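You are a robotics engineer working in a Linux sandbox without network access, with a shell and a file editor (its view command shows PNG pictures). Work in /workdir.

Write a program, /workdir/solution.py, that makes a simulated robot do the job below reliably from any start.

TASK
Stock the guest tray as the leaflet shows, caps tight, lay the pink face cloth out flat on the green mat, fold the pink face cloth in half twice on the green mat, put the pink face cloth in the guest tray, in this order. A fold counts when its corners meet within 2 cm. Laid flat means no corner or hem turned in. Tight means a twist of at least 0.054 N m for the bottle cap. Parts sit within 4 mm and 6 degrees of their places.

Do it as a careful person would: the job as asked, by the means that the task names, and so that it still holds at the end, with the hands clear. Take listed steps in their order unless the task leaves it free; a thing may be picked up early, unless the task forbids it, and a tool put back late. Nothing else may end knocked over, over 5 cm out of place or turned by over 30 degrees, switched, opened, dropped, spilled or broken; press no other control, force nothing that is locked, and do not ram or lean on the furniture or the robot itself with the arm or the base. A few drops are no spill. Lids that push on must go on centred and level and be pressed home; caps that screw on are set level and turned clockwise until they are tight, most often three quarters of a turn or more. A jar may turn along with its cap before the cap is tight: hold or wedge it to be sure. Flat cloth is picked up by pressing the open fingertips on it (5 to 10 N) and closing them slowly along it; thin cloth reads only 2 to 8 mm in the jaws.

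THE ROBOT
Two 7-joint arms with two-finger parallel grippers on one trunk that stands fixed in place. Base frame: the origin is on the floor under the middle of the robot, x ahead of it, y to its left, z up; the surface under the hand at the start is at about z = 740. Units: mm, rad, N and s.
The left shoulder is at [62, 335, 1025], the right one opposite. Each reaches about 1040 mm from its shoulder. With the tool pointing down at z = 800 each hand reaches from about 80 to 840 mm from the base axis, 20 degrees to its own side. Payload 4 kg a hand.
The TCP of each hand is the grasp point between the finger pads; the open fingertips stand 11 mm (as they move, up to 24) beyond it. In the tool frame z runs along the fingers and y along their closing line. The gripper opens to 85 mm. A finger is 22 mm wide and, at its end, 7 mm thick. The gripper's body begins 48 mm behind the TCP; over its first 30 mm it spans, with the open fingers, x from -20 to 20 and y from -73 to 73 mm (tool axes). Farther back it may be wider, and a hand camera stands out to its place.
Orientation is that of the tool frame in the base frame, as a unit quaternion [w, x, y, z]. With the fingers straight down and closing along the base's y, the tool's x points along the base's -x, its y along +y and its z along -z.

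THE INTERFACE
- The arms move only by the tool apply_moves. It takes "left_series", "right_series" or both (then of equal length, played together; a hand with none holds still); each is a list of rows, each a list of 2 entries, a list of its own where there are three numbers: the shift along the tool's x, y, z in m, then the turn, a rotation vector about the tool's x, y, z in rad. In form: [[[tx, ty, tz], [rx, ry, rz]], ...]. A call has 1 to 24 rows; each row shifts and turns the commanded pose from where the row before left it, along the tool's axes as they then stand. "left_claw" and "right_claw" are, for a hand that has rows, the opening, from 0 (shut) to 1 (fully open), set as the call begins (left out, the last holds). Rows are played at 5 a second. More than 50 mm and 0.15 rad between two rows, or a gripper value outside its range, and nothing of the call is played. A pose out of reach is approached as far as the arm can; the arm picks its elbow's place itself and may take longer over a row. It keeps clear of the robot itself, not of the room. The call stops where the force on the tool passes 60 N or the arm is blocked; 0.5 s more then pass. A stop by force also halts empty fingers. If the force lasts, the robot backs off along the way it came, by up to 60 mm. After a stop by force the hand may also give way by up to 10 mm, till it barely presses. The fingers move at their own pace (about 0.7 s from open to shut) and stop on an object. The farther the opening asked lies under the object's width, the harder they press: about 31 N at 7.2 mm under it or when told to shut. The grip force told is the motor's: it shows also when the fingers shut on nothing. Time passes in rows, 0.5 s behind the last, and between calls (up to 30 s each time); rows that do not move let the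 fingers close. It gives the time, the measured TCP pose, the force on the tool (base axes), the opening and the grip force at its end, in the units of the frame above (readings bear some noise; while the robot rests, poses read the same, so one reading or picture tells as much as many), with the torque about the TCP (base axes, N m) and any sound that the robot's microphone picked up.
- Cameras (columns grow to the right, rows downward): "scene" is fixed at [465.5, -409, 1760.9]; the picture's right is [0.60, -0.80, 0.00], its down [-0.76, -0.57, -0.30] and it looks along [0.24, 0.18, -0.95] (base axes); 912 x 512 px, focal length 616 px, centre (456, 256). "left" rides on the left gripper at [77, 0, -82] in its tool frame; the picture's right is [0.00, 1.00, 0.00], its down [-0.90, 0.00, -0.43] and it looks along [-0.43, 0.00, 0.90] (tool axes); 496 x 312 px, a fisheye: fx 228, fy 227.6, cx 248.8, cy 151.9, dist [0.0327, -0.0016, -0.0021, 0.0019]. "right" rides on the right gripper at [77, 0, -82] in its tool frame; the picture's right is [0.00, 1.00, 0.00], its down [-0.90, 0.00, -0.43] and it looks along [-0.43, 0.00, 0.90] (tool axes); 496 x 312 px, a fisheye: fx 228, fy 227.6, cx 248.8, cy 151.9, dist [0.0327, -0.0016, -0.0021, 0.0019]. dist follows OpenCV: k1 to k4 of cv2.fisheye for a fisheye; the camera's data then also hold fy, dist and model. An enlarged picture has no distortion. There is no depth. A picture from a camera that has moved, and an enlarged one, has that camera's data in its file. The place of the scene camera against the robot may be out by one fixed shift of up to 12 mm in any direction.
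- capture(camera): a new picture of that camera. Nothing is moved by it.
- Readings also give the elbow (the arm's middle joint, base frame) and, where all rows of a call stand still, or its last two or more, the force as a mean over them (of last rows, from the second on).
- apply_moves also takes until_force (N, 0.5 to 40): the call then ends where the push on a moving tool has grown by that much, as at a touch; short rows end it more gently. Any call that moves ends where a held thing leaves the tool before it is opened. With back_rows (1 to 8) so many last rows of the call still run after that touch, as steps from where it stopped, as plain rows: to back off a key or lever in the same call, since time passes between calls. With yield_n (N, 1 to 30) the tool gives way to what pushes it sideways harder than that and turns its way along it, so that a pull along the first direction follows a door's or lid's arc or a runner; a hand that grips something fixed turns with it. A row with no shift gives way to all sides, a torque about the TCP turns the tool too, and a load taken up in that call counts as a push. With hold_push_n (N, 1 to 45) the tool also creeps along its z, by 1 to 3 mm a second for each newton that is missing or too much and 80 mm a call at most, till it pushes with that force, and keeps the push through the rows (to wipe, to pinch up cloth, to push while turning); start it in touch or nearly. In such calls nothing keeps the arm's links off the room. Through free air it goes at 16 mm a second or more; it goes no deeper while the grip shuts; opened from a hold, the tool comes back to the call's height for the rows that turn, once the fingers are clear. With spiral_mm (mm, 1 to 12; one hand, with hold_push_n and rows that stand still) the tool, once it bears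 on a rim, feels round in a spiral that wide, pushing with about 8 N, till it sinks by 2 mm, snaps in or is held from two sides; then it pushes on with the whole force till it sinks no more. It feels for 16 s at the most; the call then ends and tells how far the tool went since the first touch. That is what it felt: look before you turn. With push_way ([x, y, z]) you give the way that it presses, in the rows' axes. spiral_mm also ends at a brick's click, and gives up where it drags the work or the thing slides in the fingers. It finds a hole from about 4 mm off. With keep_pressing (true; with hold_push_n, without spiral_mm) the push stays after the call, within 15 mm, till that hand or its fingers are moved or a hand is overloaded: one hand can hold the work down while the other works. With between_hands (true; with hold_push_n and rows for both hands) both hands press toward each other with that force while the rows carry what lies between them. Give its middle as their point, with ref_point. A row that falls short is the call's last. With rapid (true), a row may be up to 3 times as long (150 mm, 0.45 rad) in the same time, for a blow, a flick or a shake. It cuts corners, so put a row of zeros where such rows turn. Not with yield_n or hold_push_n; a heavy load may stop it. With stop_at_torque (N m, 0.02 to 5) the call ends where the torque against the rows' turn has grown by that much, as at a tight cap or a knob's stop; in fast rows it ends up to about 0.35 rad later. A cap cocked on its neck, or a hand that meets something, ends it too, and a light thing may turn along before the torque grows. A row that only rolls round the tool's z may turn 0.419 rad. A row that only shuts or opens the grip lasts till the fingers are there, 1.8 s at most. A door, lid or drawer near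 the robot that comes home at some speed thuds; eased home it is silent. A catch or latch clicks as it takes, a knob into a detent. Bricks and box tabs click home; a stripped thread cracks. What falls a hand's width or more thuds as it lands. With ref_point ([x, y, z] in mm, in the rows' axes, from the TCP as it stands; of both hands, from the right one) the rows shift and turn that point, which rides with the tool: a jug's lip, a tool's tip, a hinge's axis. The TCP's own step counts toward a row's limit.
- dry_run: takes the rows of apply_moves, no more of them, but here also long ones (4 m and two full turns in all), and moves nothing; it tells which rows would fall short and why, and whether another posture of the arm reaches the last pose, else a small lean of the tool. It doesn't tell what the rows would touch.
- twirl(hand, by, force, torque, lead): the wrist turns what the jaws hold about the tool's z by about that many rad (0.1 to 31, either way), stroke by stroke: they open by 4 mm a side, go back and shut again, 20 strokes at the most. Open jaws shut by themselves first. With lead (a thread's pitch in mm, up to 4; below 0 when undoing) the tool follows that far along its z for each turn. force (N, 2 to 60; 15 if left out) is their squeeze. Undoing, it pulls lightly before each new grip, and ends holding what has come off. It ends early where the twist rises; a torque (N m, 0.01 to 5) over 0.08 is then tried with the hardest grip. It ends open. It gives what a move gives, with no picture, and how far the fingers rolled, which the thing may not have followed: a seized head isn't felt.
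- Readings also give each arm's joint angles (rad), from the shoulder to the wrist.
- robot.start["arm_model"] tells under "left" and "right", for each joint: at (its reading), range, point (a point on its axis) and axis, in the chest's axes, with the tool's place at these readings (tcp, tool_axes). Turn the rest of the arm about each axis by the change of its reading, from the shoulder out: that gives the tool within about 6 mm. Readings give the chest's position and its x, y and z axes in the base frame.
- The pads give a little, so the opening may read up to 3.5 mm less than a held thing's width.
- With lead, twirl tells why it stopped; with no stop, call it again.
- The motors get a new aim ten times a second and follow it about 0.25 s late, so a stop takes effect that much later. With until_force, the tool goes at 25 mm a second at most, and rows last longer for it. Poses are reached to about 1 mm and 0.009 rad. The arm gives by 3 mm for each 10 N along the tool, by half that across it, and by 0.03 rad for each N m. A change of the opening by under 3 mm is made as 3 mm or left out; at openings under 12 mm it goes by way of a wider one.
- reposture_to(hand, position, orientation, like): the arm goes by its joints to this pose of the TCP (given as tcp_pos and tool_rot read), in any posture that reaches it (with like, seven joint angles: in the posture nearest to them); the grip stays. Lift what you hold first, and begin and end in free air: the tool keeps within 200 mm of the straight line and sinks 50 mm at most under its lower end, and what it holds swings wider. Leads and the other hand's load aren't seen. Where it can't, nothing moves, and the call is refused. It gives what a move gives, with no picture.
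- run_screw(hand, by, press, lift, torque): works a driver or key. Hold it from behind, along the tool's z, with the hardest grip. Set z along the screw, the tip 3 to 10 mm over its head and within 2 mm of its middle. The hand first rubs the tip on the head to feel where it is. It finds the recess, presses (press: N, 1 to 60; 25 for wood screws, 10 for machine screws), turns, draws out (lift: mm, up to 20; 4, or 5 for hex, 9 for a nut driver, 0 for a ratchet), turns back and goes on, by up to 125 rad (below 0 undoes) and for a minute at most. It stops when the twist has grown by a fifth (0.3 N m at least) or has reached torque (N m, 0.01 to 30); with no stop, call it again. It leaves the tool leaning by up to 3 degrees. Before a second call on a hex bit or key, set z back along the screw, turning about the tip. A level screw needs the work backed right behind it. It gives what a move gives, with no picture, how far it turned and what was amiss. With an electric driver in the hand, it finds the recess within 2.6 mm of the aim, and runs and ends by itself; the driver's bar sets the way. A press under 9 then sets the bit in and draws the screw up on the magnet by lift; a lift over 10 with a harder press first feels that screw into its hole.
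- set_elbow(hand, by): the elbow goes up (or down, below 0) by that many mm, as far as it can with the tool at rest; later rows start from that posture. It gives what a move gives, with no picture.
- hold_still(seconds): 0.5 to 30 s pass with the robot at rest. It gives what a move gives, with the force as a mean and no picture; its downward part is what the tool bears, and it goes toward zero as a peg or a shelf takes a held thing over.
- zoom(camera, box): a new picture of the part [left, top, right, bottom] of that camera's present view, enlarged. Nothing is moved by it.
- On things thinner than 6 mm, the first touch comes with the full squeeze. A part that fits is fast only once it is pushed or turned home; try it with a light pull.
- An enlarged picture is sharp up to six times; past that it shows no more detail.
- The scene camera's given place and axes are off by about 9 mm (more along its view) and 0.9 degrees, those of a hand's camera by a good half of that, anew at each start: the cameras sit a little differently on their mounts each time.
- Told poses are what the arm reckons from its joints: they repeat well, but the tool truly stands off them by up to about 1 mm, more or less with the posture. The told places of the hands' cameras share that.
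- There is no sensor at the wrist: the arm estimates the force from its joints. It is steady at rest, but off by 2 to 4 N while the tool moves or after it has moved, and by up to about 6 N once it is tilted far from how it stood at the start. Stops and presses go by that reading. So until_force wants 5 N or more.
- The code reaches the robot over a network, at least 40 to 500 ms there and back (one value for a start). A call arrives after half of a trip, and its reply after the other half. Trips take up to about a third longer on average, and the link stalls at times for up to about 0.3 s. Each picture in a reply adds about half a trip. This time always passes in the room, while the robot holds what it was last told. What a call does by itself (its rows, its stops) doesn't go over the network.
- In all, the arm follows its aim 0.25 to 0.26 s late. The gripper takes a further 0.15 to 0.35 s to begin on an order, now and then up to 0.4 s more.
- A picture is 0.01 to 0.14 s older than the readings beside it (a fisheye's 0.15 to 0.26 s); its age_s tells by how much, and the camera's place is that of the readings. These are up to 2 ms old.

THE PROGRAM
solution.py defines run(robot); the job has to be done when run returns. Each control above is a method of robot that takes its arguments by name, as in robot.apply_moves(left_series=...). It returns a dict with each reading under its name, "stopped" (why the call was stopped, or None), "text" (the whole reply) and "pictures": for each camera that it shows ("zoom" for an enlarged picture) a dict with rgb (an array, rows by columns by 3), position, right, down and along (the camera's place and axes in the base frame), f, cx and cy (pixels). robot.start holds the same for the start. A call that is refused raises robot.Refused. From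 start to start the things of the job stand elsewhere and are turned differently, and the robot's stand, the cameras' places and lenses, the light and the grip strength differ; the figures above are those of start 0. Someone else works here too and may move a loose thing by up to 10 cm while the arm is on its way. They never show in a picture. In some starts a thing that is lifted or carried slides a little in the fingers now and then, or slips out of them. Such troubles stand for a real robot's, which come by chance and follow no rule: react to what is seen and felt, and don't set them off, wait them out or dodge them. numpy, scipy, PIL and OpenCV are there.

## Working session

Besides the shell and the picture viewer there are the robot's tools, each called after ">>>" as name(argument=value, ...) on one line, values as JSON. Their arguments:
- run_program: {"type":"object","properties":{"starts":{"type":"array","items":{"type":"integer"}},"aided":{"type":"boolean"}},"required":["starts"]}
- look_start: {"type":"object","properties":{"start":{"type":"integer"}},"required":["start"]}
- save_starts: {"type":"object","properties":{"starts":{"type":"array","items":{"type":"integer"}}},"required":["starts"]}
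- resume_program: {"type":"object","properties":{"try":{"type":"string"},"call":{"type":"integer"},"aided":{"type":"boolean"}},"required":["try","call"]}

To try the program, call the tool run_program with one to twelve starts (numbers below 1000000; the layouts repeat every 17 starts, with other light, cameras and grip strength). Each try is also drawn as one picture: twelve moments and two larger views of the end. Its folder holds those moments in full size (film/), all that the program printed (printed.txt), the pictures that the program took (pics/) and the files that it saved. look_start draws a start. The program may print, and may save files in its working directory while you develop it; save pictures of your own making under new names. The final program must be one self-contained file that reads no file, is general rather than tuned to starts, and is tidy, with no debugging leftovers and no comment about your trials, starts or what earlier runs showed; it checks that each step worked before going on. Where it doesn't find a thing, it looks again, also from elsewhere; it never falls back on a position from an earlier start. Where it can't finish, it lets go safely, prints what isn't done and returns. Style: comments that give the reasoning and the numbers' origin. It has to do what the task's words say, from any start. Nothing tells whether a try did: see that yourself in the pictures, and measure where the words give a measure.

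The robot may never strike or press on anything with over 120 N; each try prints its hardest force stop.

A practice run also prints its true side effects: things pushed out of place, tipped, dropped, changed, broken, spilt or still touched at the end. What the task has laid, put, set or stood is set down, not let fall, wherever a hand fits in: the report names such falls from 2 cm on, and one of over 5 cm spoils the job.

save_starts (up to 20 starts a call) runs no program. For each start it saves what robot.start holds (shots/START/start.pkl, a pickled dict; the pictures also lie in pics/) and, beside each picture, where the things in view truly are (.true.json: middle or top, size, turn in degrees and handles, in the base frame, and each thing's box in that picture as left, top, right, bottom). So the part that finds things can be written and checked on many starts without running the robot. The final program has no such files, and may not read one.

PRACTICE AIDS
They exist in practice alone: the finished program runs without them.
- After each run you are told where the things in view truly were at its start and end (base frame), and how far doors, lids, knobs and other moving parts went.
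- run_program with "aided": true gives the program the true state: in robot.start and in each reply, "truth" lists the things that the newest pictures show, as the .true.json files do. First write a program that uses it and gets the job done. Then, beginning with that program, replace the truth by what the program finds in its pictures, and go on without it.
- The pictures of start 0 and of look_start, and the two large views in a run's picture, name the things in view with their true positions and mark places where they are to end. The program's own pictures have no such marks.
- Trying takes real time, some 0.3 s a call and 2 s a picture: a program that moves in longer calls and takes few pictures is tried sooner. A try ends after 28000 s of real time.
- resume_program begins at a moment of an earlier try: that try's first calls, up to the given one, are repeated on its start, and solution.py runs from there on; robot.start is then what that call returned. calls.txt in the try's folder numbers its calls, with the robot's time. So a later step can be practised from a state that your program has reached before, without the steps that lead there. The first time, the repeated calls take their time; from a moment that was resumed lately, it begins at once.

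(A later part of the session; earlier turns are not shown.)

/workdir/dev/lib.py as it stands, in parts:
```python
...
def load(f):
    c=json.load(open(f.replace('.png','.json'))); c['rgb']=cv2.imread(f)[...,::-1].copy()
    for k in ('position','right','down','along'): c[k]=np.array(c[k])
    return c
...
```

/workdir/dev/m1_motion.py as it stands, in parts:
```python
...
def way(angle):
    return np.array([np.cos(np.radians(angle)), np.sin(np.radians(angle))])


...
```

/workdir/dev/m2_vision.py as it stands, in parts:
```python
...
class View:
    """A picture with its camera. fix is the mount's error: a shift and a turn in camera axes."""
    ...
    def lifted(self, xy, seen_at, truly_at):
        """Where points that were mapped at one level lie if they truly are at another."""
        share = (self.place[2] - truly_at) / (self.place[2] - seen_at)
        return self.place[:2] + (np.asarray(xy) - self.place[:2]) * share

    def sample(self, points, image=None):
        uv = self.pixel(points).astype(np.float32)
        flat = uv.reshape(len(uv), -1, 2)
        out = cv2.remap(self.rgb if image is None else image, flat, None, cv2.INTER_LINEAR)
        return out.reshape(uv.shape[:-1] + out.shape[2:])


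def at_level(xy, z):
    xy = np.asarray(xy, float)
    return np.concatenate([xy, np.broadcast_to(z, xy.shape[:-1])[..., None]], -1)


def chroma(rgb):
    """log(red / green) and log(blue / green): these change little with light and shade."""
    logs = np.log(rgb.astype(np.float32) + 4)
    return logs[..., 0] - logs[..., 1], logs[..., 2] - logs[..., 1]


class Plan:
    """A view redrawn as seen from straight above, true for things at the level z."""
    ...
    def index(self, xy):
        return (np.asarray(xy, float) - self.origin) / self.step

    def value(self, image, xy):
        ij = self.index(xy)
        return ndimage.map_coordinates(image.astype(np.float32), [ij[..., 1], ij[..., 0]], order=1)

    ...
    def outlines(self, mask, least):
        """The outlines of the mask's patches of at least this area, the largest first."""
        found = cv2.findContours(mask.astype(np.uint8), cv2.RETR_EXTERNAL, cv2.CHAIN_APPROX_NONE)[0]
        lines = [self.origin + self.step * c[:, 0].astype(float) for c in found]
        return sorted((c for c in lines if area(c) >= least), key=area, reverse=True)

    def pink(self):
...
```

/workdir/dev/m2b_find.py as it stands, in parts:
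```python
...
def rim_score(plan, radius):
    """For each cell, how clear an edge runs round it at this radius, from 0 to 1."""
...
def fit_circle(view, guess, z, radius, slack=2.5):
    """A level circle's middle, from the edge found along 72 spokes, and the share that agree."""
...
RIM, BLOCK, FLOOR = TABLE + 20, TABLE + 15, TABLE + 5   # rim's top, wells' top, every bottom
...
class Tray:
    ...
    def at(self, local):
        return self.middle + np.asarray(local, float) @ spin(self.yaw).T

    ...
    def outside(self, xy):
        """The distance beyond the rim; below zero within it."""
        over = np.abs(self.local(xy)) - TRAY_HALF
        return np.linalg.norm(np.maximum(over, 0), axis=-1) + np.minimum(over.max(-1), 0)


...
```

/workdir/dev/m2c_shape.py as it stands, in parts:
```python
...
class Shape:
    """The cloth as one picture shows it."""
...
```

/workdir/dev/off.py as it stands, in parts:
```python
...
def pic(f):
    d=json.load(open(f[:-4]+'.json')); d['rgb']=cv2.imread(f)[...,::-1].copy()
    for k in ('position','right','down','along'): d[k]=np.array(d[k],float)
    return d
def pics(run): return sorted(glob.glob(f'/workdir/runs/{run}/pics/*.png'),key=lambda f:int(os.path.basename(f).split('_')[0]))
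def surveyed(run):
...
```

```bash
cd /workdir; ls runs/074_start3412/pics | grep png | tr '\n' ' '; cat > /tmp/t7.py <<'EOF'
exec(open('/workdir/dev/off.py').read())
run='074_start3412'; w=surveyed(run); fix=w.eyes.fix['right']
fs=[f for f in pics(run) if 'zoom' in f]
ims=[]
for f in fs[:4]+fs[-4:]:
    view=View(pic(f),fix); ims.append(cv2.resize(view.rgb[...,::-1],(420,300)))
    z=FLOOR+17; radius=10.9
    plan = Plan(view, w.room.tray.middle, 170, z, 0.8)
    score = ndimage.gaussian_filter(rim_score(plan, radius), 0.6 / plan.step)
    spokes = way(np.arange(0, 360, 10)).T
    for guess in (np.array([518.,-396]),np.array([505.,-464])):
        near=np.linalg.norm(plan.grid-guess,axis=2)<5; guess=plan.grid[near][score[near].argmax()]
        (red, blue, grey), (red_out, blue_out, grey_out) = ([plan.value(channel, guess + r * spokes) for channel in (plan.red, plan.blue, plan.grey)] for r in (0.75 * radius, radius + 3))
        red, blue, grey = np.median(red), np.median(blue), np.median(grey)
        bottle = (blue_out > blue + 0.12) | (red_out > red + 0.45)
        print(os.path.basename(f),'score %.2f red %.2f blue %.2f grey %.0f med %.0f out %.0f bottle %.2f'%(score[near].max(),red,blue,grey,np.median(plan.grey[plan.seen]),np.median(grey_out),bottle.mean()),np.median(red_out).round(2),np.median(blue_out).round(2),fit_circle(view,guess,z,radius)[1])
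cv2.imwrite('/tmp/a.png',np.vstack([np.hstack(ims[:4]),np.hstack(ims[4:])]))
EOF
python3 /tmp/t7.py
```

```text
000_left.png 000_right.png 000_scene.png 002_right.png 011_zoom.png 014_zoom.png 018_zoom.png 022_zoom.png 026_zoom.png 027_right.png 031_right.png 035_zoom.png 039_zoom.png 042_zoom.png 062_zoom.png 066_zoom.png 070_zoom.png 073_zoom.png 093_zoom.png 097_zoom.png 100_zoom.png 104_zoom.png 109_zoom.png fix [-19.0, 22.0, 132.0, -6.0, -2.0, -1.0] 12 0.12
tray [495.5, -411.6] 32.87 1.0 []
011_zoom.png score 1.00 red 0.13 blue -0.19 grey 68 med 93 out 93 bottle 0.00 0.31 -0.54 1.0
011_zoom.png score 1.00 red 0.08 blue -0.19 grey 24 med 93 out 56 bottle 0.00 0.29 -0.56 0.7361111111111112
014_zoom.png score 0.99 red 0.13 blue -0.19 grey 83 med 97 out 111 bottle 0.00 0.27 -0.45 1.0
014_zoom.png score 1.00 red 0.07 blue -0.17 grey 23 med 97 out 54 bottle 0.00 0.26 -0.55 0.9722222222222222
018_zoom.png score 1.00 red 0.13 blue -0.19 grey 60 med 80 out 78 bottle 0.00 0.32 -0.6 0.9722222222222222
018_zoom.png score 1.00 red 0.10 blue -0.19 grey 21 med 80 out 38 bottle 0.00 0.3 -0.6 0.8055555555555556
022_zoom.png score 1.00 red 0.13 blue -0.19 grey 52 med 91 out 89 bottle 0.00 0.33 -0.62 0.9305555555555556
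022_zoom.png score 0.99 red 0.07 blue -0.19 grey 22 med 91 out 50 bottle 0.00 0.29 -0.6 0.8472222222222222
097_zoom.png score 1.00 red 0.13 blue -0.18 grey 73 med 96 out 86 bottle 0.00 0.31 -0.58 0.9722222222222222
097_zoom.png score 1.00 red 0.09 blue -0.18 grey 27 med 96 out 48 bottle 0.00 0.28 -0.58 1.0
100_zoom.png score 1.00 red 0.13 blue -0.19 grey 52 med 93 out 73 bottle 0.00 0.32 -0.61 0.9305555555555556
100_zoom.png score 1.00 red 0.06 blue -0.19 grey 21 med 93 out 37 bottle 0.00 0.29 -0.63 0.5833333333333334
104_zoom.png score 0.99 red 0.15 blue -0.20 grey 94 med 109 out 113 bottle 0.00 0.28 -0.46 0.7638888888888888
104_zoom.png score 0.99 red 0.14 blue -0.20 grey 67 med 109 out 93 bottle 0.00 0.26 -0.44 0.875
109_zoom.png score 1.00 red 0.16 blue -0.23 grey 65 med 98 out 92 bottle 0.00 0.31 -0.56 0.9444444444444444
109_zoom.png score 0.99 red 0.14 blue -0.28 grey 24 med 98 out 54 bottle 0.00 0.27 -0.55 0.8333333333333334
```

View /tmp/a.png

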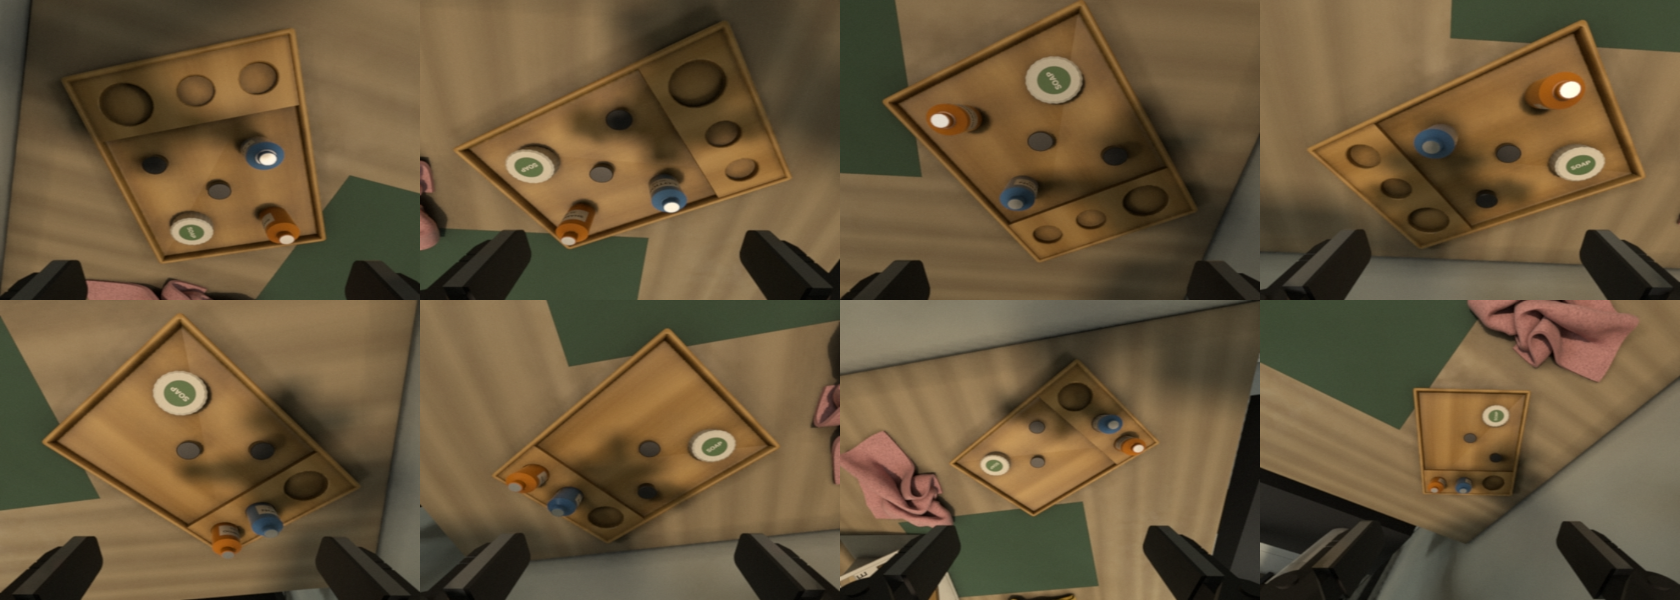

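```bash
cd /workdir; ls shots | wc -l; nproc; cat > /tmp/t8.py <<'EOF'
exec(open('/workdir/dev/off.py').read())
log=lambda *a:None
from multiprocessing import Pool
def one(run):
    w=surveyed(run); fix=w.eyes.fix['right']; t=w.room.tray
    fs=[f for f in pics(run) if not os.path.basename(f).startswith('000_')]
    def med(view,xy,z): 
        r,b=chroma(view.sample(at_level(xy,z)[None]).astype(np.float32).mean(1)); return float(r[0]),float(b[0])
    def tr(view):
        p=Plan(view,t.middle,170,RIM-4,4.); m=p.lit&(t.outside(p.grid)<-8); o=p.lit&(t.outside(p.grid)>10)&(abs(p.rosy)<.13)
        return np.median(p.red[m]),np.median(p.blue[m]),np.median(p.red[o]),np.median(p.blue[o])
    v0=View(pic(fs[0]),fix); zs=[View(pic(f),fix) for f in fs if 'zoom' in f][:4]
    ring=way(np.arange(0,360,10)).T
    cap=np.mean([med(v,t.at((28,0))+6*ring,FLOOR+17) for v in zs],0)
    soap=np.mean([med(v,t.at((78,-41))+17*ring,FLOOR+24) for v in zs],0)
    return run,np.round(tr(v0),2),np.mean([tr(v) for v in zs],0).round(2),cap.round(2),soap.round(2),(w.room.__dict__|{'tray':(t.middle,t.yaw)},fix)
runs=sorted(os.path.basename(d) for p in ('057','061','074') for d in glob.glob(f'/workdir/runs/{p}_*'))
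with Pool(8) as P: res=P.map(one,runs)
pickle.dump({r[0]:r[5] for r in res},open('/tmp/rooms.pkl','wb')); pickle.dump([r[:5] for r in res],open('/tmp/cast.pkl','wb'))
for r in sorted(res,key=lambda r:r[3][0]-r[3][1]): print(r[0].ljust(14),'first',r[1],'zoom',r[2],'cap',r[3],'soap',r[4])
EOF
OMP_NUM_THREADS=1 python3 /tmp/t8.py
```

```text
17
2
061_start1712  first [ 0.16 -0.34  0.04 -0.14] zoom [ 0.16 -0.35  0.04 -0.15] cap [-0.05  0.04] soap [-0.03 -0.01]
061_start1704  first [ 0.2  -0.41  0.08 -0.19] zoom [ 0.19 -0.37  0.08 -0.18] cap [-0.03  0.01] soap [ 0.01 -0.06]
074_start3408  first [ 0.18 -0.35  0.09 -0.19] zoom [ 0.19 -0.39  0.09 -0.19] cap [-0.03  0.01] soap [ 0.01 -0.06]
061_start1700  first [ 0.18 -0.36  0.07 -0.18] zoom [ 0.18 -0.36  0.07 -0.19] cap [-0.01 -0.  ] soap [ 0.   -0.06]
074_start3404  first [ 0.21 -0.36  0.1  -0.17] zoom [ 0.2  -0.36  0.11 -0.19] cap [-0.    0.01] soap [ 0.03 -0.06]
061_start1715  first [ 0.21 -0.38  0.09 -0.17] zoom [ 0.2  -0.35  0.09 -0.16] cap [0.02 0.02] soap [ 0.02 -0.04]
074_start3405  first [ 0.21 -0.44  0.1  -0.2 ] zoom [ 0.2  -0.39  0.1  -0.22] cap [-0.01 -0.02] soap [-0.   -0.07]
057_start296   first [ 0.22 -0.42  0.1  -0.2 ] zoom [ 0.21 -0.42  0.11 -0.21] cap [ 0.01 -0.02] soap [ 0.04 -0.09]
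074_start3409  first [ 0.25 -0.51  0.12 -0.24] zoom [ 0.22 -0.42  0.11 -0.23] cap [ 0.   -0.03] soap [ 0.04 -0.1 ]
074_start3416  first [ 0.23 -0.39  0.12 -0.2 ] zoom [ 0.23 -0.38  0.13 -0.21] cap [ 0.01 -0.02] soap [ 0.04 -0.07]
057_start305   first [ 0.24 -0.5   0.11 -0.24] zoom [ 0.21 -0.43  0.1  -0.23] cap [ 0.   -0.04] soap [ 0.01 -0.09]
074_start3407  first [ 0.23 -0.46  0.1  -0.2 ] zoom [ 0.21 -0.39  0.11 -0.2 ] cap [ 0.02 -0.02] soap [ 0.03 -0.07]
057_start290   first [ 0.24 -0.45  0.12 -0.21] zoom [ 0.23 -0.39  0.12 -0.2 ] cap [ 0.04 -0.01] soap [ 0.04 -0.07]
057_start297   first [ 0.25 -0.4   0.14 -0.23] zoom [ 0.25 -0.42  0.14 -0.23] cap [ 0.03 -0.02] soap [ 0.06 -0.09]
057_start298   first [ 0.22 -0.44  0.12 -0.2 ] zoom [ 0.22 -0.38  0.12 -0.22] cap [ 0.03 -0.02] soap [ 0.04 -0.08]
061_start1711  first [ 0.24 -0.48  0.11 -0.22] zoom [ 0.22 -0.41  0.11 -0.2 ] cap [ 0.02 -0.03] soap [ 0.03 -0.08]
074_start3414  first [ 0.22 -0.47  0.1  -0.25] zoom [ 0.21 -0.43  0.11 -0.26] cap [-0.01 -0.07] soap [ 0.03 -0.13]
057_start302   first [ 0.21 -0.42  0.1  -0.23] zoom [ 0.21 -0.43  0.1  -0.23] cap [ 0.02 -0.05] soap [ 0.03 -0.1 ]
057_start303   first [ 0.22 -0.52  0.09 -0.26] zoom [ 0.2  -0.45  0.09 -0.26] cap [ 0.   -0.07] soap [ 0.03 -0.13]
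061_start1701  first [ 0.25 -0.51  0.13 -0.27] zoom [ 0.23 -0.46  0.12 -0.26] cap [ 0.02 -0.07] soap [ 0.04 -0.12]
074_start3410  first [ 0.25 -0.53  0.11 -0.25] zoom [ 0.21 -0.44  0.11 -0.24] cap [ 0.02 -0.07] soap [ 0.03 -0.11]
061_start1702  first [ 0.26 -0.42  0.14 -0.21] zoom [ 0.25 -0.42  0.14 -0.22] cap [ 0.06 -0.04] soap [ 0.06 -0.08]
061_start1705  first [ 0.25 -0.5   0.13 -0.26] zoom [ 0.23 -0.44  0.14 -0.26] cap [ 0.03 -0.07] soap [-0.   -0.08]
074_start3402  first [ 0.2  -0.42  0.1  -0.25] zoom [ 0.2  -0.45  0.1  -0.26] cap [ 0.02 -0.08] soap [ 0.02 -0.12]
074_start3413  first [ 0.23 -0.52  0.1  -0.26] zoom [ 0.21 -0.43  0.11 -0.25] cap [ 0.03 -0.07] soap [ 0.03 -0.11]
061_start1714  first [ 0.25 -0.43  0.14 -0.23] zoom [ 0.25 -0.43  0.15 -0.25] cap [ 0.06 -0.05] soap [ 0.07 -0.11]
074_start3411  first [ 0.23 -0.5   0.1  -0.25] zoom [ 0.22 -0.46  0.11 -0.25] cap [ 0.03 -0.08] soap [ 0.03 -0.12]
061_start1706  first [ 0.26 -0.49  0.13 -0.25] zoom [ 0.24 -0.45  0.13 -0.26] cap [ 0.05 -0.07] soap [ 0.06 -0.13]
061_start1707  first [ 0.27 -0.49  0.13 -0.23] zoom [ 0.25 -0.47  0.14 -0.26] cap [ 0.06 -0.08] soap [ 0.07 -0.12]
057_start299   first [ 0.28 -0.53  0.14 -0.27] zoom [ 0.26 -0.48  0.15 -0.28] cap [ 0.07 -0.1 ] soap [ 0.07 -0.14]
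061_start1703  first [ 0.29 -0.44  0.18 -0.26] zoom [ 0.29 -0.46  0.18 -0.26] cap [ 0.11 -0.08] soap [ 0.07 -0.1 ]
074_start3412  first [ 0.31 -0.61  0.19 -0.36] zoom [ 0.3  -0.56  0.19 -0.36] cap [ 0.13 -0.18] soap [ 0.11 -0.21]
```

```bash
cd /workdir; grep -nE "MARK|^tow|holds|  ! .*reach|taut|pinch" runs/074_start3410/log.txt | cut -c1-170 | head -60; grep -n "repos" runs/074_start3410/trace.txt | cut -c1-200; head -3 runs/074_start3410/calls.txt | cut -c1-300; ls runs/074_start3410 | head -30
```

```text
3:  ! 50.60 ['right hand out of reach, approached as far as the arm can: row 1']
58:MARK flat 602.90
61:holds False 0.32 []
62:tow right [755.3, -337.4] True
63: pinch [('r', 3.2, [754.0, 40.0, 0.0, -0.0])]
66:holds False 0.51 [(np.float64(0.17), 48, 180, (0, 0)), (np.float64(0.17), 27, 0, (0, 0)), (np.float64(0.02), 81, 180, (0, 0)), (np.float64(0.03), 3, 0, (0, 0))]
70: pinch [('l', 3.6, [749.0, -186.0, 35.0, -4.0]), ('r', 0.0, [754.0, 40.0, 33.0, 26.0])]
71:  ! 658.10 ['right hand out of reach, approached as far as the arm can: row 1', 'the right upper arm leant on something, up to 48 N']
72:  ! 672.10 ['right hand out of reach, approached as far as the arm can: row 1']
75:holds True 0.52 [(np.float64(0.29), 48, 180, (0, 0)), (np.float64(0.3), 38, 0, (0, 0)), (np.float64(0.02), 83, 180, (1, 0)), (np.float64(0.05), 3, 0, (0, 0))]
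76: pinch [('l', 4.9, [749.0, -187.0, 31.0, -4.0]), ('r', 4.3, [751.0, 43.0, 32.0, 30.0])]
78: taut 203.76 4.30 4.00
82:holds False 0.87 [(np.float64(0.09), 40, 0, (0, 0)), (np.float64(0.03), 52, 0, (0, 0)), (np.float64(0.01), 78, 180, (0, 0))]
83: pinch [('l', 4.9, [747.0, -82.0, 4.0, -29.0]), ('r', 4.9, [743.0, 157.0, 3.0, -1.0])]
85: taut 244.09 4.00 4.90
89:MARK stage0 780.30
95:MARK stage0 805.20
97: pinch [('l', 5.6, [744.0, -91.0, 6.0, -12.0]), ('r', 4.9, [744.0, 89.0, 7.0, 12.0])]
101:MARK stage1 845.40
104: pinch [('r', 7.6, [745.0, -2.0, 1.0, 11.0])]
105:  ! 861.60 ['right hand out of reach, approached as far as the arm can: row 10 (row 10: joint 7 at its end (1 is at the shoulder); short by 17.0 mm and 0.052 rad)']
106:  ! 862.50 ['right hand out of reach, approached as far as the arm can: row 1']
107:  ! 863.40 ['right hand out of reach, approached as far as the arm can: row 1 (row 1: joint 7 at its end (1 is at the shoulder); short by 6.0 mm and 0.017 rad)']
108:  ! 864.40 ['right hand out of reach, approached as far as the arm can: row 1']
109:  ! 865.20 ['right hand out of reach, approached as far as the arm can: row 1 (row 1: joint 7 at its end (1 is at the shoulder); short by 7.0 mm and 0.017 rad)']
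110:  ! 866.10 ['right hand out of reach, approached as far as the arm can: row 1']
112:  ! 872.10 ['right hand out of reach, approached as far as the arm can: row 2 (row 2: joint 7 at its end (1 is at the shoulder); short by 7.0 mm and 0.0 rad)']
113:  ! 873.20 ['right hand out of reach, approached as far as the arm can: row 2 (row 2: joint 7 at its end (1 is at the shoulder); short by 12.0 mm and 0.0 rad)']
121:MARK flat 880.80
124:holds True 0.29 [(np.float64(0.21), 57, 180, (0, 0)), (np.float64(0.31), 16, 0, (0, 0)), (np.float64(0.1), 59, 180, (0, 0)), (np.float64(0.17), 15, 0, (0, 0)), (np.fl
125: pinch [('l', 7.9, [753.0, -85.0, 2.0, -27.0]), ('r', 10.8, [754.0, -6.0, 17.0, -2.0])]
127: taut 115.65 4.90 6.80
128:  ! 932.10 ['right hand out of reach, approached as far as the arm can: row 4 (row 4: joint 7 at its end (1 is at the shoulder); short by 16.0 mm and 0.0 rad)']
129:  ! 933.00 ['right hand out of reach, approached as far as the arm can: row 1']
130:  ! 933.80 ['right hand out of reach, approached as far as the arm can: row 1 (row 1: joint 7 at its end (1 is at the shoulder); short by 27.0 mm and 0.017 rad)']
131:  ! 934.80 ['right hand out of reach, approached as far as the arm can: row 1']
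132:  ! 935.60 ['right hand out of reach, approached as far as the arm can: row 1 (row 1: joint 7 at its end (1 is at the shoulder); short by 26.0 mm and 0.017 rad)']
133:  ! 936.60 ['right hand out of reach, approached as far as the arm can: row 1']
134:  ! 937.40 ['right hand out of reach, approached as far as the arm can: row 1 (row 1: joint 7 at its end (1 is at the shoulder); short by 25.0 mm and 0.035 rad)']
135:  ! 938.30 ['right hand out of reach, approached as far as the arm can: row 1']
138:MARK flat 946.60
139:  ! 954.20 ['right hand out of reach, approached as far as the arm can: row 5 (row 5: joint 6, 7 at its end (1 is at the shoulder); short by 29.0 mm and 0.017 rad)']
140:  ! 955.60 ['right hand out of reach, approached as far as the arm can: row 1']
141:  ! 956.60 ['right hand out of reach, approached as far as the arm can: row 1 (row 1: joint 7 at its end (1 is at the shoulder); short by 38.0 mm and 0.017 rad)']
142:  ! 957.50 ['right hand out of reach, approached as far as the arm can: row 1']
143:  ! 958.30 ['right hand out of reach, approached as far as the arm can: row 1 (row 1: joint 7 at its end (1 is at the shoulder); short by 37.0 mm and 0.017 rad)']
144:  ! 959.20 ['right hand out of reach, approached as far as the arm can: row 1']
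145:  ! 960.00 ['right hand out of reach, approached as far as the arm can: row 1 (row 1: joint 7 at its end (1 is at the shoulder); short by 35.0 mm and 0.017 rad)']
146:  ! 961.10 ['right hand out of reach, approached as far as the arm can: row 1']
5:[20/16.0] repos r [450.3, -350.3, 1029.8, -0.3, -0.1, 0.2] F [1.3, -0.9, 1.0] Tz -0.18 w 85.1 0.0 E [149, -300, 1435] {'position': [450.0, -350.0, 1054.0], 'orientation': [np.float64(0.0), np.float6
1 1.3 s apply_moves
2 1.4 s capture
3 6.9 s apply_moves
calls.txt
film
film.png
k004.pkl
k005.pkl
k006.pkl
k007.pkl
k008.pkl
k009.pkl
k010.pkl
k011.pkl
k012.pkl
log.txt
mark_flat_603.pkl
mark_flat_881.pkl
mark_flat_947.pkl
mark_stage0_780.pkl
mark_stage0_805.pkl
mark_stage1_845.pkl
pics
printed.txt
solution.py
trace.txt
v001_counter.png
v002_counter.png
v003_mat.png
v004_cloth.png
v005_cloth.png
v006_cloth.png
v007_cloth.png
```

```bash
cd /workdir; awk -F'[/\\]]' '$2>632 && $2<870' runs/074_start3410/trace.txt | grep " r \[" | sed -E 's/ F \[[^]]*\] Tz [^ ]+//' | cut -c1-210 | head -70; python3 -c "
import pickle;s=pickle.load(open('shots/0/start.pkl','rb'));m=s['arm_model']['right']
print(m if not isinstance(m,dict) else {k:v for k,v in m.items()})" | cut -c1-1500
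```

```text
[912/632.1] apply r [568.3, -16.0, 778.4, 40.5, 0.4, -0.1] w 30.4 0.0 E [343, -155, 1283]  
[913/633.5] apply r [568.5, -16.4, 815.1, 40.5, 0.4, -0.1] w 70.4 0.1 E [332, -162, 1299]  
[917/636.8] apply r [589.1, -115.9, 1098.6, 0.2, 14.1, 0.1] w 85.1 0.0 E [217, -236, 1404]  
[917/637.6] apply r [588.8, -115.8, 1098.1, 0.1, 14.1, 0.1] w 85.1 0.0 E [217, -235, 1404]  
[922/641.1] apply r [614.1, -247.3, 794.1, 38.7, 32.5, 25.8] w 40.0 0.0 E [315, -532, 1291]  
[939/652.1] apply r [617.1, -243.3, 759.5, 39.8, 32.9, 25.8] w 40.0 0.1 E [341, -536, 1261] {'until_force': 12} 
[942/653.3] apply r [618.7, -243.5, 757.4, 39.7, 32.9, 25.7] w 40.0 0.0 E [342, -536, 1259] {'hold_push_n': 7} 
[948/655.1] apply r [619.4, -242.4, 754.1, 39.5, 33.1, 25.7] w 0.0 23.4 E [345, -536, 1256] {'hold_push_n': 7} 
[960/658.1] set_e r [618.6, -243.8, 750.2, 38.8, 33.0, 26.3] w 0.0 24.1 E [365, -429, 1298] {'by': 150} ['right hand out of reach, approached as far as the arm can: row 1', 'the right upper arm leant on somethi
[970/661.3] apply r [618.5, -244.0, 750.1, 38.8, 33.0, 26.3] w 40.0 0.0 E [364, -429, 1298]  
[975/662.7] apply r [617.9, -245.4, 770.5, 38.7, 32.6, 26.0] w 40.0 0.0 E [347, -438, 1313]  
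[977/664.6] apply r [617.6, -245.5, 806.2, 38.8, 32.7, 26.2] w 70.0 0.0 E [317, -454, 1334]  
[988/672.1] set_e r [617.8, -245.1, 806.6, 38.8, 32.7, 26.2] w 70.0 0.0 E [319, -433, 1340] {'by': 150} ['right hand out of reach, approached as far as the arm can: row 1']
[994/676.3] apply r [588.6, -115.6, 1099.5, 0.5, 13.9, 0.1] w 84.8 0.1 E [204, -98, 1345]  
[995/677.1] apply r [588.6, -115.9, 1098.7, 0.5, 13.8, 0.1] w 84.8 0.0 E [205, -99, 1345]  
[1004/681.4] apply r [608.5, -224.3, 794.8, 42.5, 32.2, 29.9] w 40.0 0.1 E [360, -245, 1307]  
[1021/691.5] apply r [608.3, -224.1, 751.5, 42.5, 32.2, 29.9] w 40.0 0.0 E [391, -242, 1269] {'until_force': 12} 
[1026/692.8] apply r [609.2, -223.2, 750.0, 42.5, 32.2, 29.9] w 40.0 0.1 E [392, -241, 1268] {'hold_push_n': 7} 
[1039/695.6] apply r [611.3, -221.0, 750.5, 42.9, 32.4, 30.2] w 4.3 30.6 E [392, -241, 1267] {'hold_push_n': 7} 
[1047/697.2] apply r [611.1, -221.5, 776.8, 42.9, 32.2, 29.9] w 4.0 30.7 E [373, -245, 1293]  
[1067/702.1] apply r [505.2, -203.0, 976.6, 39.2, 13.4, 9.2] w 4.0 30.6 E [144, -183, 1410]  
[1081/705.1] apply r [439.3, -200.1, 1050.4, 97.4, -0.4, 15.9] w 4.0 30.9 E [137, -239, 1428]  
[1089/707.2] apply r [438.6, -219.1, 1050.2, 97.8, -0.4, 16.1] w 4.0 31.1 E [139, -245, 1429] {'until_force': 5} 
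[1098/709.4] apply r [393.8, -215.9, 1015.3, 97.7, 9.9, 14.9] w 4.0 30.6 E [51, -373, 1443]  
[1103/710.9] apply r [393.8, -216.0, 1015.3, 97.7, 10.1, 14.9] w 4.0 30.7 E [51, -374, 1443]  
[1126/715.8] apply r [753.6, -212.8, 754.4, 97.9, 20.1, 15.5] w 4.0 30.6 E [401, -187, 1225]  
[1130/717.6] apply r [753.4, -213.6, 752.8, 98.1, 20.2, 14.9] w 29.5 0.1 E [401, -185, 1225]  
[1133/719.1] apply r [753.5, -213.6, 777.1, 98.1, 20.2, 15.0] w 30.1 0.0 E [393, -185, 1238]  
[1134/720.5] apply r [753.6, -213.9, 812.4, 97.9, 20.2, 14.9] w 70.0 0.1 E [382, -186, 1255]  
[1140/727.9] apply r [589.5, -116.2, 1098.6, 0.2, 14.1, -0.1] w 84.8 0.1 E [208, -85, 1333]  
[1141/728.7] apply r [589.2, -116.3, 1098.5, 0.3, 14.1, 0.0] w 84.8 0.1 E [208, -85, 1334]  
[1147/732.9] apply r [700.3, -187.6, 966.3, 89.3, 9.7, -0.5] w 40.0 0.0 E [333, -143, 1285]  
[1151/735.9] apply r [784.4, -242.7, 788.1, 156.8, 2.5, -1.1] w 40.0 0.1 E [456, -234, 1131]  
[1162/742.8] apply r [784.8, -242.7, 744.0, 156.8, 2.6, -1.1] w 40.0 0.1 E [458, -226, 1113] {'until_force': 12} 
[1172/744.0] apply r [785.1, -242.6, 742.1, 156.8, 2.6, -1.1] w 40.0 0.2 E [458, -226, 1113] {'hold_push_n': 7} 
[1196/749.9] apply r [785.4, -242.9, 743.4, 156.8, 2.7, -1.1] w 4.9 9.2 E [458, -226, 1113] {'hold_push_n': 7} 
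[1202/751.3] apply r [784.6, -242.1, 769.0, 156.8, 3.4, -0.9] w 4.9 8.5 E [452, -222, 1132]  
[1223/756.8] apply r [439.2, -221.8, 1050.2, 118.1, -0.2, 15.0] w 4.9 8.0 E [135, -260, 1433]  
[1230/758.9] apply r [438.8, -239.6, 1050.4, 118.3, -0.4, 15.4] w 4.9 8.5 E [139, -263, 1433] {'until_force': 5} 
[1236/760.9] apply r [394.5, -236.3, 1014.9, 117.3, 10.0, 14.5] w 4.3 8.7 E [46, -364, 1444]  
[1240/762.3] apply r [394.8, -236.4, 1015.0, 117.3, 9.9, 14.6] w 4.3 8.5 E [47, -364, 1444]  
[1257/767.2] apply r [753.4, -231.4, 752.7, 118.1, 20.0, 15.5] w 4.3 8.0 E [406, -211, 1233]  
[1261/768.8] apply r [753.3, -231.5, 753.0, 118.0, 20.2, 15.4] w 30.4 0.0 E [405, -211, 1234]  
[1263/770.2] apply r [753.3, -231.4, 777.1, 118.1, 20.0, 15.5] w 30.4 0.0 E [397, -210, 1246]  
[1264/771.6] apply r [753.0, -231.4, 813.1, 118.1, 20.1, 15.3] w 70.4 0.0 E [385, -210, 1264]  
[1272/779.5] apply r [587.5, -116.3, 1099.4, 0.7, 14.2, 0.3] w 85.1 0.1 E [205, -85, 1335]  
[1273/780.3] apply r [587.6, -116.4, 1099.4, 0.8, 14.2, 0.3] w 85.1 0.1 E [205, -86, 1335]  
[1277/784.2] apply r [537.3, -212.0, 790.1, 89.7, 0.0, 11.9] w 38.0 0.1 E [320, -160, 1309]  
[1281/788.5] apply r [537.2, -211.7, 790.5, 89.7, 0.0, 11.9] w 38.0 0.0 E [319, -160, 1309]  
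[1285/791.5] apply r [537.6, -211.2, 746.2, 89.6, 0.0, 11.8] w 38.0 0.0 E [341, -154, 1284] {'until_force': 12} 
[1288/792.7] apply r [538.2, -210.8, 743.9, 89.6, 0.1, 11.8] w 38.0 0.6 E [342, -154, 1283] {'hold_push_n': 7} 
[1296/795.7] apply r [424.1, -212.1, 743.5, 89.8, 0.5, 11.8] w 38.3 0.9 E [294, -164, 1332] {'hold_push_n': 7} 
[1299/797.3] apply r [422.0, -212.1, 800.5, 89.7, 0.2, 11.9] w 38.0 0.1 E [249, -172, 1366]  
[1306/804.4] apply r [473.4, -106.6, 1059.0, 0.8, 14.2, 0.1] w 85.1 0.1 E [87, -43, 1332]  
[1307/805.2] apply r [473.3, -106.6, 1058.6, 0.9, 14.2, 0.2] w 85.1 0.1 E [88, -44, 1332]  
[1312/809.1] apply r [404.3, -215.1, 787.2, 89.5, 6.1, 12.2] w 38.3 0.1 E [237, -201, 1384]  
[1315/813.4] apply r [404.5, -214.9, 787.4, 89.3, 6.2, 12.2] w 38.3 0.1 E [237, -201, 1384]  
[1320/816.3] apply r [404.1, -214.6, 743.4, 89.3, 6.2, 12.2] w 38.3 0.1 E [282, -197, 1357] {'until_force': 12} 
[1323/817.6] apply r [404.3, -214.7, 743.2, 89.3, 5.9, 12.1] w 38.9 0.3 E [283, -197, 1356] {'hold_push_n': 7} 
[1327/819.1] apply r [407.4, -215.0, 743.9, 89.2, 6.2, 12.2] w 29.2 1.3 E [283, -197, 1356] {'hold_push_n': 7} 
[1331/820.6] apply r [412.4, -214.6, 744.1, 89.3, 6.4, 12.1] w 19.3 0.1 E [284, -196, 1355] {'hold_push_n': 7} 
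[1336/822.1] apply r [416.3, -214.4, 744.2, 89.3, 6.6, 12.1] w 11.5 0.4 E [284, -196, 1355] {'hold_push_n': 7} 
[1359/827.9] apply r [417.2, -213.4, 743.8, 89.2, 6.5, 12.1] w 4.9 30.6 E [285, -195, 1354] {'hold_push_n': 7} 
[1366/829.6] apply r [425.1, -213.8, 765.8, 89.3, 6.2, 12.0] w 4.3 30.6 E [266, -196, 1366]  
[1382/833.1] apply r [635.8, -213.6, 756.1, 89.2, 6.3, 12.1] w 4.3 30.8 E [369, -181, 1269]  
[1388/834.9] apply r [635.8, -213.4, 756.3, 89.2, 6.5, 12.1] w 30.4 0.0 E [369, -181, 1269]  
[1393/836.3] apply r [635.4, -213.5, 780.4, 89.2, 6.5, 12.1] w 30.4 0.0 E [359, -182, 1281]  
[1395/837.7] apply r [635.9, -213.8, 816.8, 89.3, 6.5, 12.1] w 70.4 0.0 E [345, -184, 1298]  
[1403/844.6] apply r [549.5, -108.6, 1019.3, 0.2, 14.1, 0.3] w 85.1 0.0 E [157, -62, 1335]  
[1404/845.4] apply r [549.3, -108.3, 1019.0, 0.5, 14.0, 0.3] w 85.1 0.0 E [158, -63, 1335]  
{'at': [0.41783, 0.36373, 1.00234, 1.77989, -0.33231, 1.18124, -2.4562], 'range': [[-3.05433, 3.05433], [-2.19911, 2.19911], [-3.05433, 3.05433], [0.03491, 2.53073], [-3.05433, 3.05433], [-2.04204, 2.04204], [-3.05433, 3.05433]], 'point': [[60.0, -330.0, -128.4], [62.2, -334.9, 0.0], [133.2, -310.4, 196.6], [204.8, -274.8, 391.3], [357.4, -391.3, 309.9], [433.4, -453.0, 269.5], [433.5, -452.5, 102.1]], 'axis': [[0.0, 0.0, 1.0], [-0.4058, 0.914, 0.0], [-0.3252, -0.1444, -0.9346], [0.5014, 0.8116, -0.2998], [-0.7168, 0.5837, 0.3813], [0.632, 0.775, 0.0018], [0.0001, -0.0024, 1.0]], 'slides': [False, False, False, False, False, False, False], 'tcp': [433.5, -452.1, -40.0], 'tool_axes': [[-1.0, -0.0012, 0.0001], [-0.0012, 1.0, 0.0024], [-0.0001, 0.0024, -1.0]]}
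```

```bash
cd /workdir; grep -lE "leant" runs/0[5-7]*/log.txt | head -20; grep -hE "leant" runs/074*/log.txt | cut -c1-200; grep -c "at its end" runs/074*/log.txt; grep -B3 -A6 "passed 60\|60 N" runs/074_start3404/trace.txt | cut -c1-260 | head -30; grep -nE "MARK|^tow|holds|taut|pinch|beyond|neat" runs/074_start3407/log.txt | cut -c1-200 | sed 's/np.float64//g' | tail -90
```

```text
runs/074_start3404/log.txt
runs/074_start3410/log.txt
  ! 870.60 ['the right forearm leant on something, up to 11 N']
  ! 872.10 ['the right forearm leant on something, up to 15 N', 'stopped in row 3 (right hand): the force on the tool passed its limit at 60 N (the readings are from after the stop); the commanded pos
  ! 873.10 ['right hand out of reach, approached as far as the arm can: row 1', 'the right forearm leant on something, up to 10 N']
  ! 876.20 ['the right forearm leant on something, up to 15 N']
  ! 652.10 ['the right upper arm leant on something, up to 52 N']
  ! 653.30 ['the right upper arm leant on something, up to 56 N']
  ! 655.10 ['the right upper arm leant on something, up to 52 N']
  ! 658.10 ['right hand out of reach, approached as far as the arm can: row 1', 'the right upper arm leant on something, up to 48 N']
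runs/074_start3402/log.txt:0
runs/074_start3404/log.txt:0
runs/074_start3405/log.txt:0
runs/074_start3407/log.txt:0
runs/074_start3408/log.txt:0
runs/074_start3409/log.txt:0
runs/074_start3410/log.txt:13
runs/074_start3411/log.txt:0
runs/074_start3412/log.txt:0
runs/074_start3413/log.txt:0
runs/074_start3414/log.txt:0
runs/074_start3416/log.txt:0
[1539/867.4] apply r [435.7, -479.6, 752.3, 14.6, -4.0, 11.6] F [1.2, -1.3, 0.2] Tz 0.08 w 50.0 0.0 E [325, -428, 1336]  
[1545/869.0] apply r [436.4, -481.8, 776.5, 14.6, -4.0, 11.5] F [1.7, 0.3, -2.7] Tz -0.16 w 50.0 0.1 E [312, -421, 1349]  
[1546/870.6] apply r [436.5, -481.8, 811.9, 14.8, -4.2, 11.7] F [0.2, -0.2, -2.4] Tz 0.01 w 70.0 0.0 E [293, -412, 1365]  ['the right forearm leant on something, up to 11 N']
[1548/872.1] apply r [437.8, -480.7, 848.6, 15.4, -3.9, 11.8] F [0.6, -0.2, -0.6] Tz -0.09 w 85.2 0.1 E [273, -404, 1380]  ['the right forearm leant on something, up to 15 N', 'stopped in row 3 (right hand): the force on the tool passed its limit at 60 N (the 
[1549/873.1] set_e r [437.7, -480.9, 848.4, 15.4, -3.9, 11.8] F [0.4, 0.3, -0.3] Tz -0.09 w 85.2 0.0 E [273, -404, 1380] {'by': 150} ['right hand out of reach, approached as far as the arm can: row 1', 'the right forearm leant on something, up to 10 N']
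[1552/876.2] apply r [456.3, -432.0, 917.9, -14.5, -0.1, 0.1] F [0.9, 0.3, -2.2] Tz -0.02 w 85.2 0.1 E [213, -321, 1417]  ['the right forearm leant on something, up to 15 N']
[1553/877.1] apply r [456.0, -431.4, 918.0, -14.4, -0.1, 0.0] F [0.8, 0.4, -2.1] Tz -0.02 w 85.2 0.0 E [213, -321, 1417]  
[1556/878.9] apply l [328.7, 289.3, 969.8, -8.4, 0.4, 0.1] F [0.0, 0.5, -1.2] Tz -0.11 w 69.5 0.0 E [51, 340, 1445]  
[1558/880.7] apply r [372.6, -438.3, 978.8, 0.3, 14.2, 0.0] F [0.5, 0.4, -0.7] Tz -0.2 w 85.2 0.0 E [29, -338, 1444]  
[1559/881.7] apply r [372.9, -438.2, 978.5, 0.2, 14.0, -0.1] F [0.7, 0.4, -0.5] Tz -0.23 w 85.2 0.2 E [30, -338, 1444]  
91:holds True 0.51 [((0.53), 45, 180, (0, 0)), ((0.09), 0, 0, (0, 0)), ((0.02), 79, 0, (0, 0)), ((0.02), 0, 0, (0, 0))]
92: pinch [('l', 8.5, [748.0, -90.0, 0.0, -12.0]), ('r', 6.0, [748.0, 90.0, 1.0, 12.0])]
94: taut 198.29 7.10 4.40
96: beyond 64.66
97:holds False 0.51 [((0.91), 3, 0, (0, 0)), ((0.38), 47, 180, (0, 0)), ((0.05), 48, 180, (0, 0)), ((0.07), 2, 0, (0, 0)), ((0.02), 83, 180, (1, 0))]
98: pinch [('l', 6.9, [748.0, -80.0, 2.0, -12.0]), ('r', 4.4, [745.0, 99.0, -2.0, 12.0])]
100: taut 229.75 6.40 3.90
102: beyond -21.11
103:holds True 0.58 [((0.89), 1, 0, (0, 0)), ((0.3), 82, 180, (0, 1)), ((0.13), 65, 180, (0, 0)), ((0.04), 58, 180, (0, 0)), ((0.07), 17, 0, (0, 0))]
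104: pinch [('l', 8.5, [749.0, -84.0, 2.0, -16.0]), ('r', 4.4, [745.0, 88.0, 1.0, 10.0])]
106: taut 190.03 8.10 3.90
108: beyond -24.90
109:holds False 0.51 [((0.14), 72, 180, (0, 0)), ((0.28), 15, 0, (0, 0)), ((0.11), 82, 180, (0, 0)), ((0.06), 29, 0, (0, 0)), ((0.02), 56, 180, (0, 0)
110: pinch [('l', 7.1, [748.0, -85.0, 2.0, -24.0]), ('r', 9.2, [745.0, 87.0, 1.0, 12.0])]
112: taut 226.87 6.40 6.40
114: beyond -20.31
115:holds True 0.53 [((0.6), 1, 0, (0, 0)), ((0.19), 82, 180, (0, 0)), ((0.11), 61, 180, (0, 0)), ((0.06), 14, 0, (0, 0)), ((0.05), 22, 0, (0, 0))]
116: pinch [('l', 6.0, [749.0, -81.0, 3.0, -14.0]), ('r', 3.9, [748.0, 88.0, 1.0, 12.0])]
117: taut 268.64 5.50 3.90
119: beyond 22.69
120:holds False 0.45 []
121:tow right [586.5, -169.9] False
122: pinch [('r', 7.6, [746.0, 63.0, 1.0, 0.0])]
124: beyond 15.60
125:holds False 0.36 []
126:tow right [534.5, -44.2] False
127: pinch [('r', 8.1, [746.0, 45.0, 0.0, -0.0])]
129: beyond -17.50
130:holds False 0.39 []
131:tow right [656.6, -41.7] True
132: pinch [('r', 8.1, [751.0, -21.0, -0.0, 0.0])]
134: beyond -17.56
135:holds False 0.40 [((0.08), 9, 0, (0, 0)), ((0.03), 61, 180, (0, 0)), ((0.02), 65, 0, (1, 0)), ((0.03), 45, 180, (0, 0)), ((0.01), 47, 180, (0, 0))
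136: pinch [('l', 4.8, [747.0, -57.0, 7.0, -11.0]), ('r', 2.8, [747.0, 139.0, -8.0, 8.0])]
137: taut 266.24 4.80 2.80
139: beyond 35.18
140:holds False 0.81 [((0.33), 82, 180, (0, 0)), ((0.05), 47, 0, (0, 0))]
141:tow right [524.4, -205.7] False
142: pinch [('r', 4.8, [744.0, -63.0, 0.0, 0.0])]
144: beyond -20.60
145:holds False 0.53 [((0.64), 7, 0, (0, 0)), ((0.04), 51, 180, (0, 0)), ((0.01), 53, 180, (0, 0))]
146: pinch [('l', 6.0, [747.0, -89.0, 1.0, -19.0]), ('r', 3.9, [747.0, 38.0, 10.0, 8.0])]
148: taut 247.29 5.50 3.90
150: beyond 23.29
151:holds False 0.81 [((0.58), 37, 0, (0, 0)), ((0.34), 74, 0, (1, 0)), ((0.04), 62, 180, (0, 0))]
152: pinch [('l', 5.5, [750.0, -90.0, 1.0, -26.0]), ('r', 3.9, [750.0, 61.0, 19.0, 36.0])]
155: taut 238.69 5.50 3.90
157: beyond 35.23
158:holds False 0.80 [((0.25), 95, 180, (0, 0)), ((0.68), 15, 0, (0, 0)), ((0.06), 30, 0, (0, 0))]
159: pinch [('l', 4.4, [747.0, -89.0, 0.0, -23.0]), ('r', 5.3, [747.0, 81.0, 3.0, 21.0])]
161: taut 248.61 4.40 4.80
163: beyond 27.26
164:holds False 0.79 [((0.24), 80, 0, (1, 0)), ((0.04), 47, 0, (0, 0))]
165: pinch [('l', 4.4, [749.0, -27.0, 38.0, -19.0]), ('r', 3.9, [749.0, -9.0, 39.0, -6.0])]
167: taut 242.25 3.90 3.70
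170:MARK flat 1358.20
172: beyond -6.01
173: neat? 0 [-5.4, -5.9, -7.5, -1.1] 4.28
174:MARK stage0 1366.40
177: beyond 45.92
178: beyond -13.65
179: neat? 0 [-1.6, -1.3, -1.6, -3.3] 3.33
180:MARK stage0 1391.50
182: pinch [('l', 4.4, [744.0, -86.0, 7.0, -12.0]), ('r', 3.9, [744.0, 94.0, 6.0, 12.0])]
184: beyond -14.22
185: neat? 1 [-1.7, 6.4, -5.0, -2.0] 5.70
186:MARK stage1 1430.00
189: pinch [('r', 7.1, [746.0, 3.0, -0.0, 11.0])]
192: beyond -29.43
193: neat? 2 [-5.8, 6.9, 0.7, -2.6] 4.98
194:MARK stage2 1457.30
201:MARK stow 1478.90
203: pinch [('r', 11.5, [749.0, 4.0, -1.0, 15.0])]
211: neat? 3 [5.5, -23.7, -5.2, 11.6] 14.01
212: beyond 73.39
219:MARK flat 1544.70
221: beyond 184.93
222:holds True 0.25 []
223:tow right [569.6, -379.0] True
225: pinch [('r', 6.0, [757.0, -33.0, 0.0, -0.0])]
227: beyond -17.21
228:holds False 0.28 [((0.06), 48, 180, (0, 0)), ((0.03), 3, 0, (0, 0)), ((0.02), 34, 0, (0, 1)), ((0.01), 96, 180, (0, 1))]
229: pinch [('l', 5.3, [748.0, -106.0, -3.0, -12.0]), ('r', 7.1, [755.0, 147.0, -10.0, 7.0])]
231: taut 200.47 4.40 6.40
233: beyond 68.72
234:holds True 0.27 [((0.03), 44, 0, (0, 1))]
235: pinch [('l', 6.0, [752.0, -1.0, 33.0, -1.0]), ('r', 7.1, [752.0, -17.0, -29.0, 9.0])]
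237: taut 57.55 3.70 6.00
239: beyond -20.41
240:holds False 0.52 [((0.51), 51, 0, (0, 0)), ((0.54), 43, 0, (0, 0)), ((0.04), 65, 0, (0, 0)), ((0.06), 33, 0, (0, 0)), ((0.02), 62, 180, (0, 1))]
```

```bash
cd /workdir; cat > /tmp/t9.py <<'EOF'
exec(open('/workdir/dev/off.py').read())
import re
R=pickle.load(open('/tmp/rooms.pkl','rb'))
ims=[]
for run in sorted(r for r in R if r.startswith('074')):
    rd,fix=R[run]; print(run,'wall',np.round(rd['wall'][0],3),round(rd['wall'][1]))
    for k in sorted(glob.glob(f'runs/{run}/k*.pkl')):
        picture,place,ax,origin,shp,z,c=pickle.load(open(k,'rb'))
        if z!=FLOOR+12: continue
        v=View(picture,fix); c=c[np.argsort(c[:,2])]
        p=Plan(v,origin+180,115,FLOOR+18,0.5); sh=Shape(p,p.outlines(p.pink(),2500)[0])
        p=Plan(v,sh.middle,105,FLOOR+18,0.5)
        im=np.clip(p.rgb*(150/np.median(p.grey[p.pink()])),0,255).astype(np.uint8)[...,::-1].copy()
        for q,col in zip(c,((255,0,0),(0,255,0),(0,255,255),(0,0,255))): cv2.circle(im,tuple(int(x) for x in p.index(v.lifted(q[:2],q[2],FLOOR+18))),3,col,1)
        im=np.ascontiguousarray(im.transpose(1,0,2)[::-1,::-1]); cv2.putText(im,run[-4:],(3,18),0,.6,(255,255,255),1); ims.append(im)
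while len(ims)%4: ims.append(ims[0]*0)
cv2.imwrite('/tmp/a.png',np.vstack([np.hstack(ims[i:i+4]) for i in range(0,len(ims),4)]))
EOF
python3 /tmp/t9.py; head -30 dev/e_pat.py | cut -c1-160
```

```text
074_start3402 wall [-0.009 -1.   ] 639
074_start3404 wall [-0.017 -1.   ] 585
074_start3405 wall [-0.009 -1.   ] 640
074_start3407 wall [ 0.009 -1.   ] 645
074_start3408 wall [-0.009 -1.   ] 588
074_start3409 wall [-0.009 -1.   ] 590
074_start3410 wall [-0.009 -1.   ] 588
074_start3411 wall [ 0. -1.] 692
074_start3412 wall [-0.017 -1.   ] 585
074_start3413 wall [ 0. -1.] 594
074_start3414 wall [-0.017 -1.   ] 587
074_start3416 wall [ 0. -1.] 592
def report(w, tag):
    shape = w.see(w.room.tray.at(INSIDE), 180.0, 360.0, FLOOR + 12)
    c = true_corners(); c = c[np.argsort(c[:, 2])]; d = np.linalg.norm(c[:, None, :2] - c[:, :2], axis=2)
    log('X', tag, c, 'spread', d.max(), 'top', TRUTH['pink face cloth'][0]['top_z'])
    return shape, c
def side_pic(w, c):
    w.travel('right', pose(c[0, :2] + 10 * unit(c[0, :2] - w.room.tray.at(INSIDE)), TABLE + 110, w.yaws('right', c[0], heading(c[0, :2] - w.room.tray.at(INSIDE)
    w.arms.stay(['right']); v = w.eyes.close_up('right', c[0], 60, FLOOR + 15); _n[0] += 1; cv2.imwrite(f'v{_n[0]:03d}_snap.png', v.rgb[..., ::-1])
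def run(robot):
    w, _ = revive(robot); a = w.arms; w.done = {'stock'}
    LIMIT[0] = robot.start['clock'] + 300
    a.aim['right'] = pose((0, 0), 0, a.wrist_yaw('right')); a.resync('right'); a.resync('left'); a.adrift = set()
    try:
        w.overview()
        if VAR == 0: w.square_soap()
        shape, c = report(w, 'before')
        corner = c[:, :2].mean(0); out = unit(corner - shape.middle)
        yaw = w.yaws('right', corner, heading(out))[0]
        if VAR == 0:
            for inside, force in ((22, 3), (22, 7), (50, 7), (90, 7)):
                p = pose(corner - inside * out, FLOOR + 18, yaw)
                w.travel('right', shifted(p, z=35), 0)
                a.go('right', p, 25, until_force=8); a.stay(['right'], 4, hold_push_n=force); log('X at', a.measured('right')[2] - FLOOR)
                a.go('right', shifted(a.aim['right'], z=45), 60)
                shape, c = report(w, f'pat {inside} {force}')
    except Trouble as e: print(e)
```

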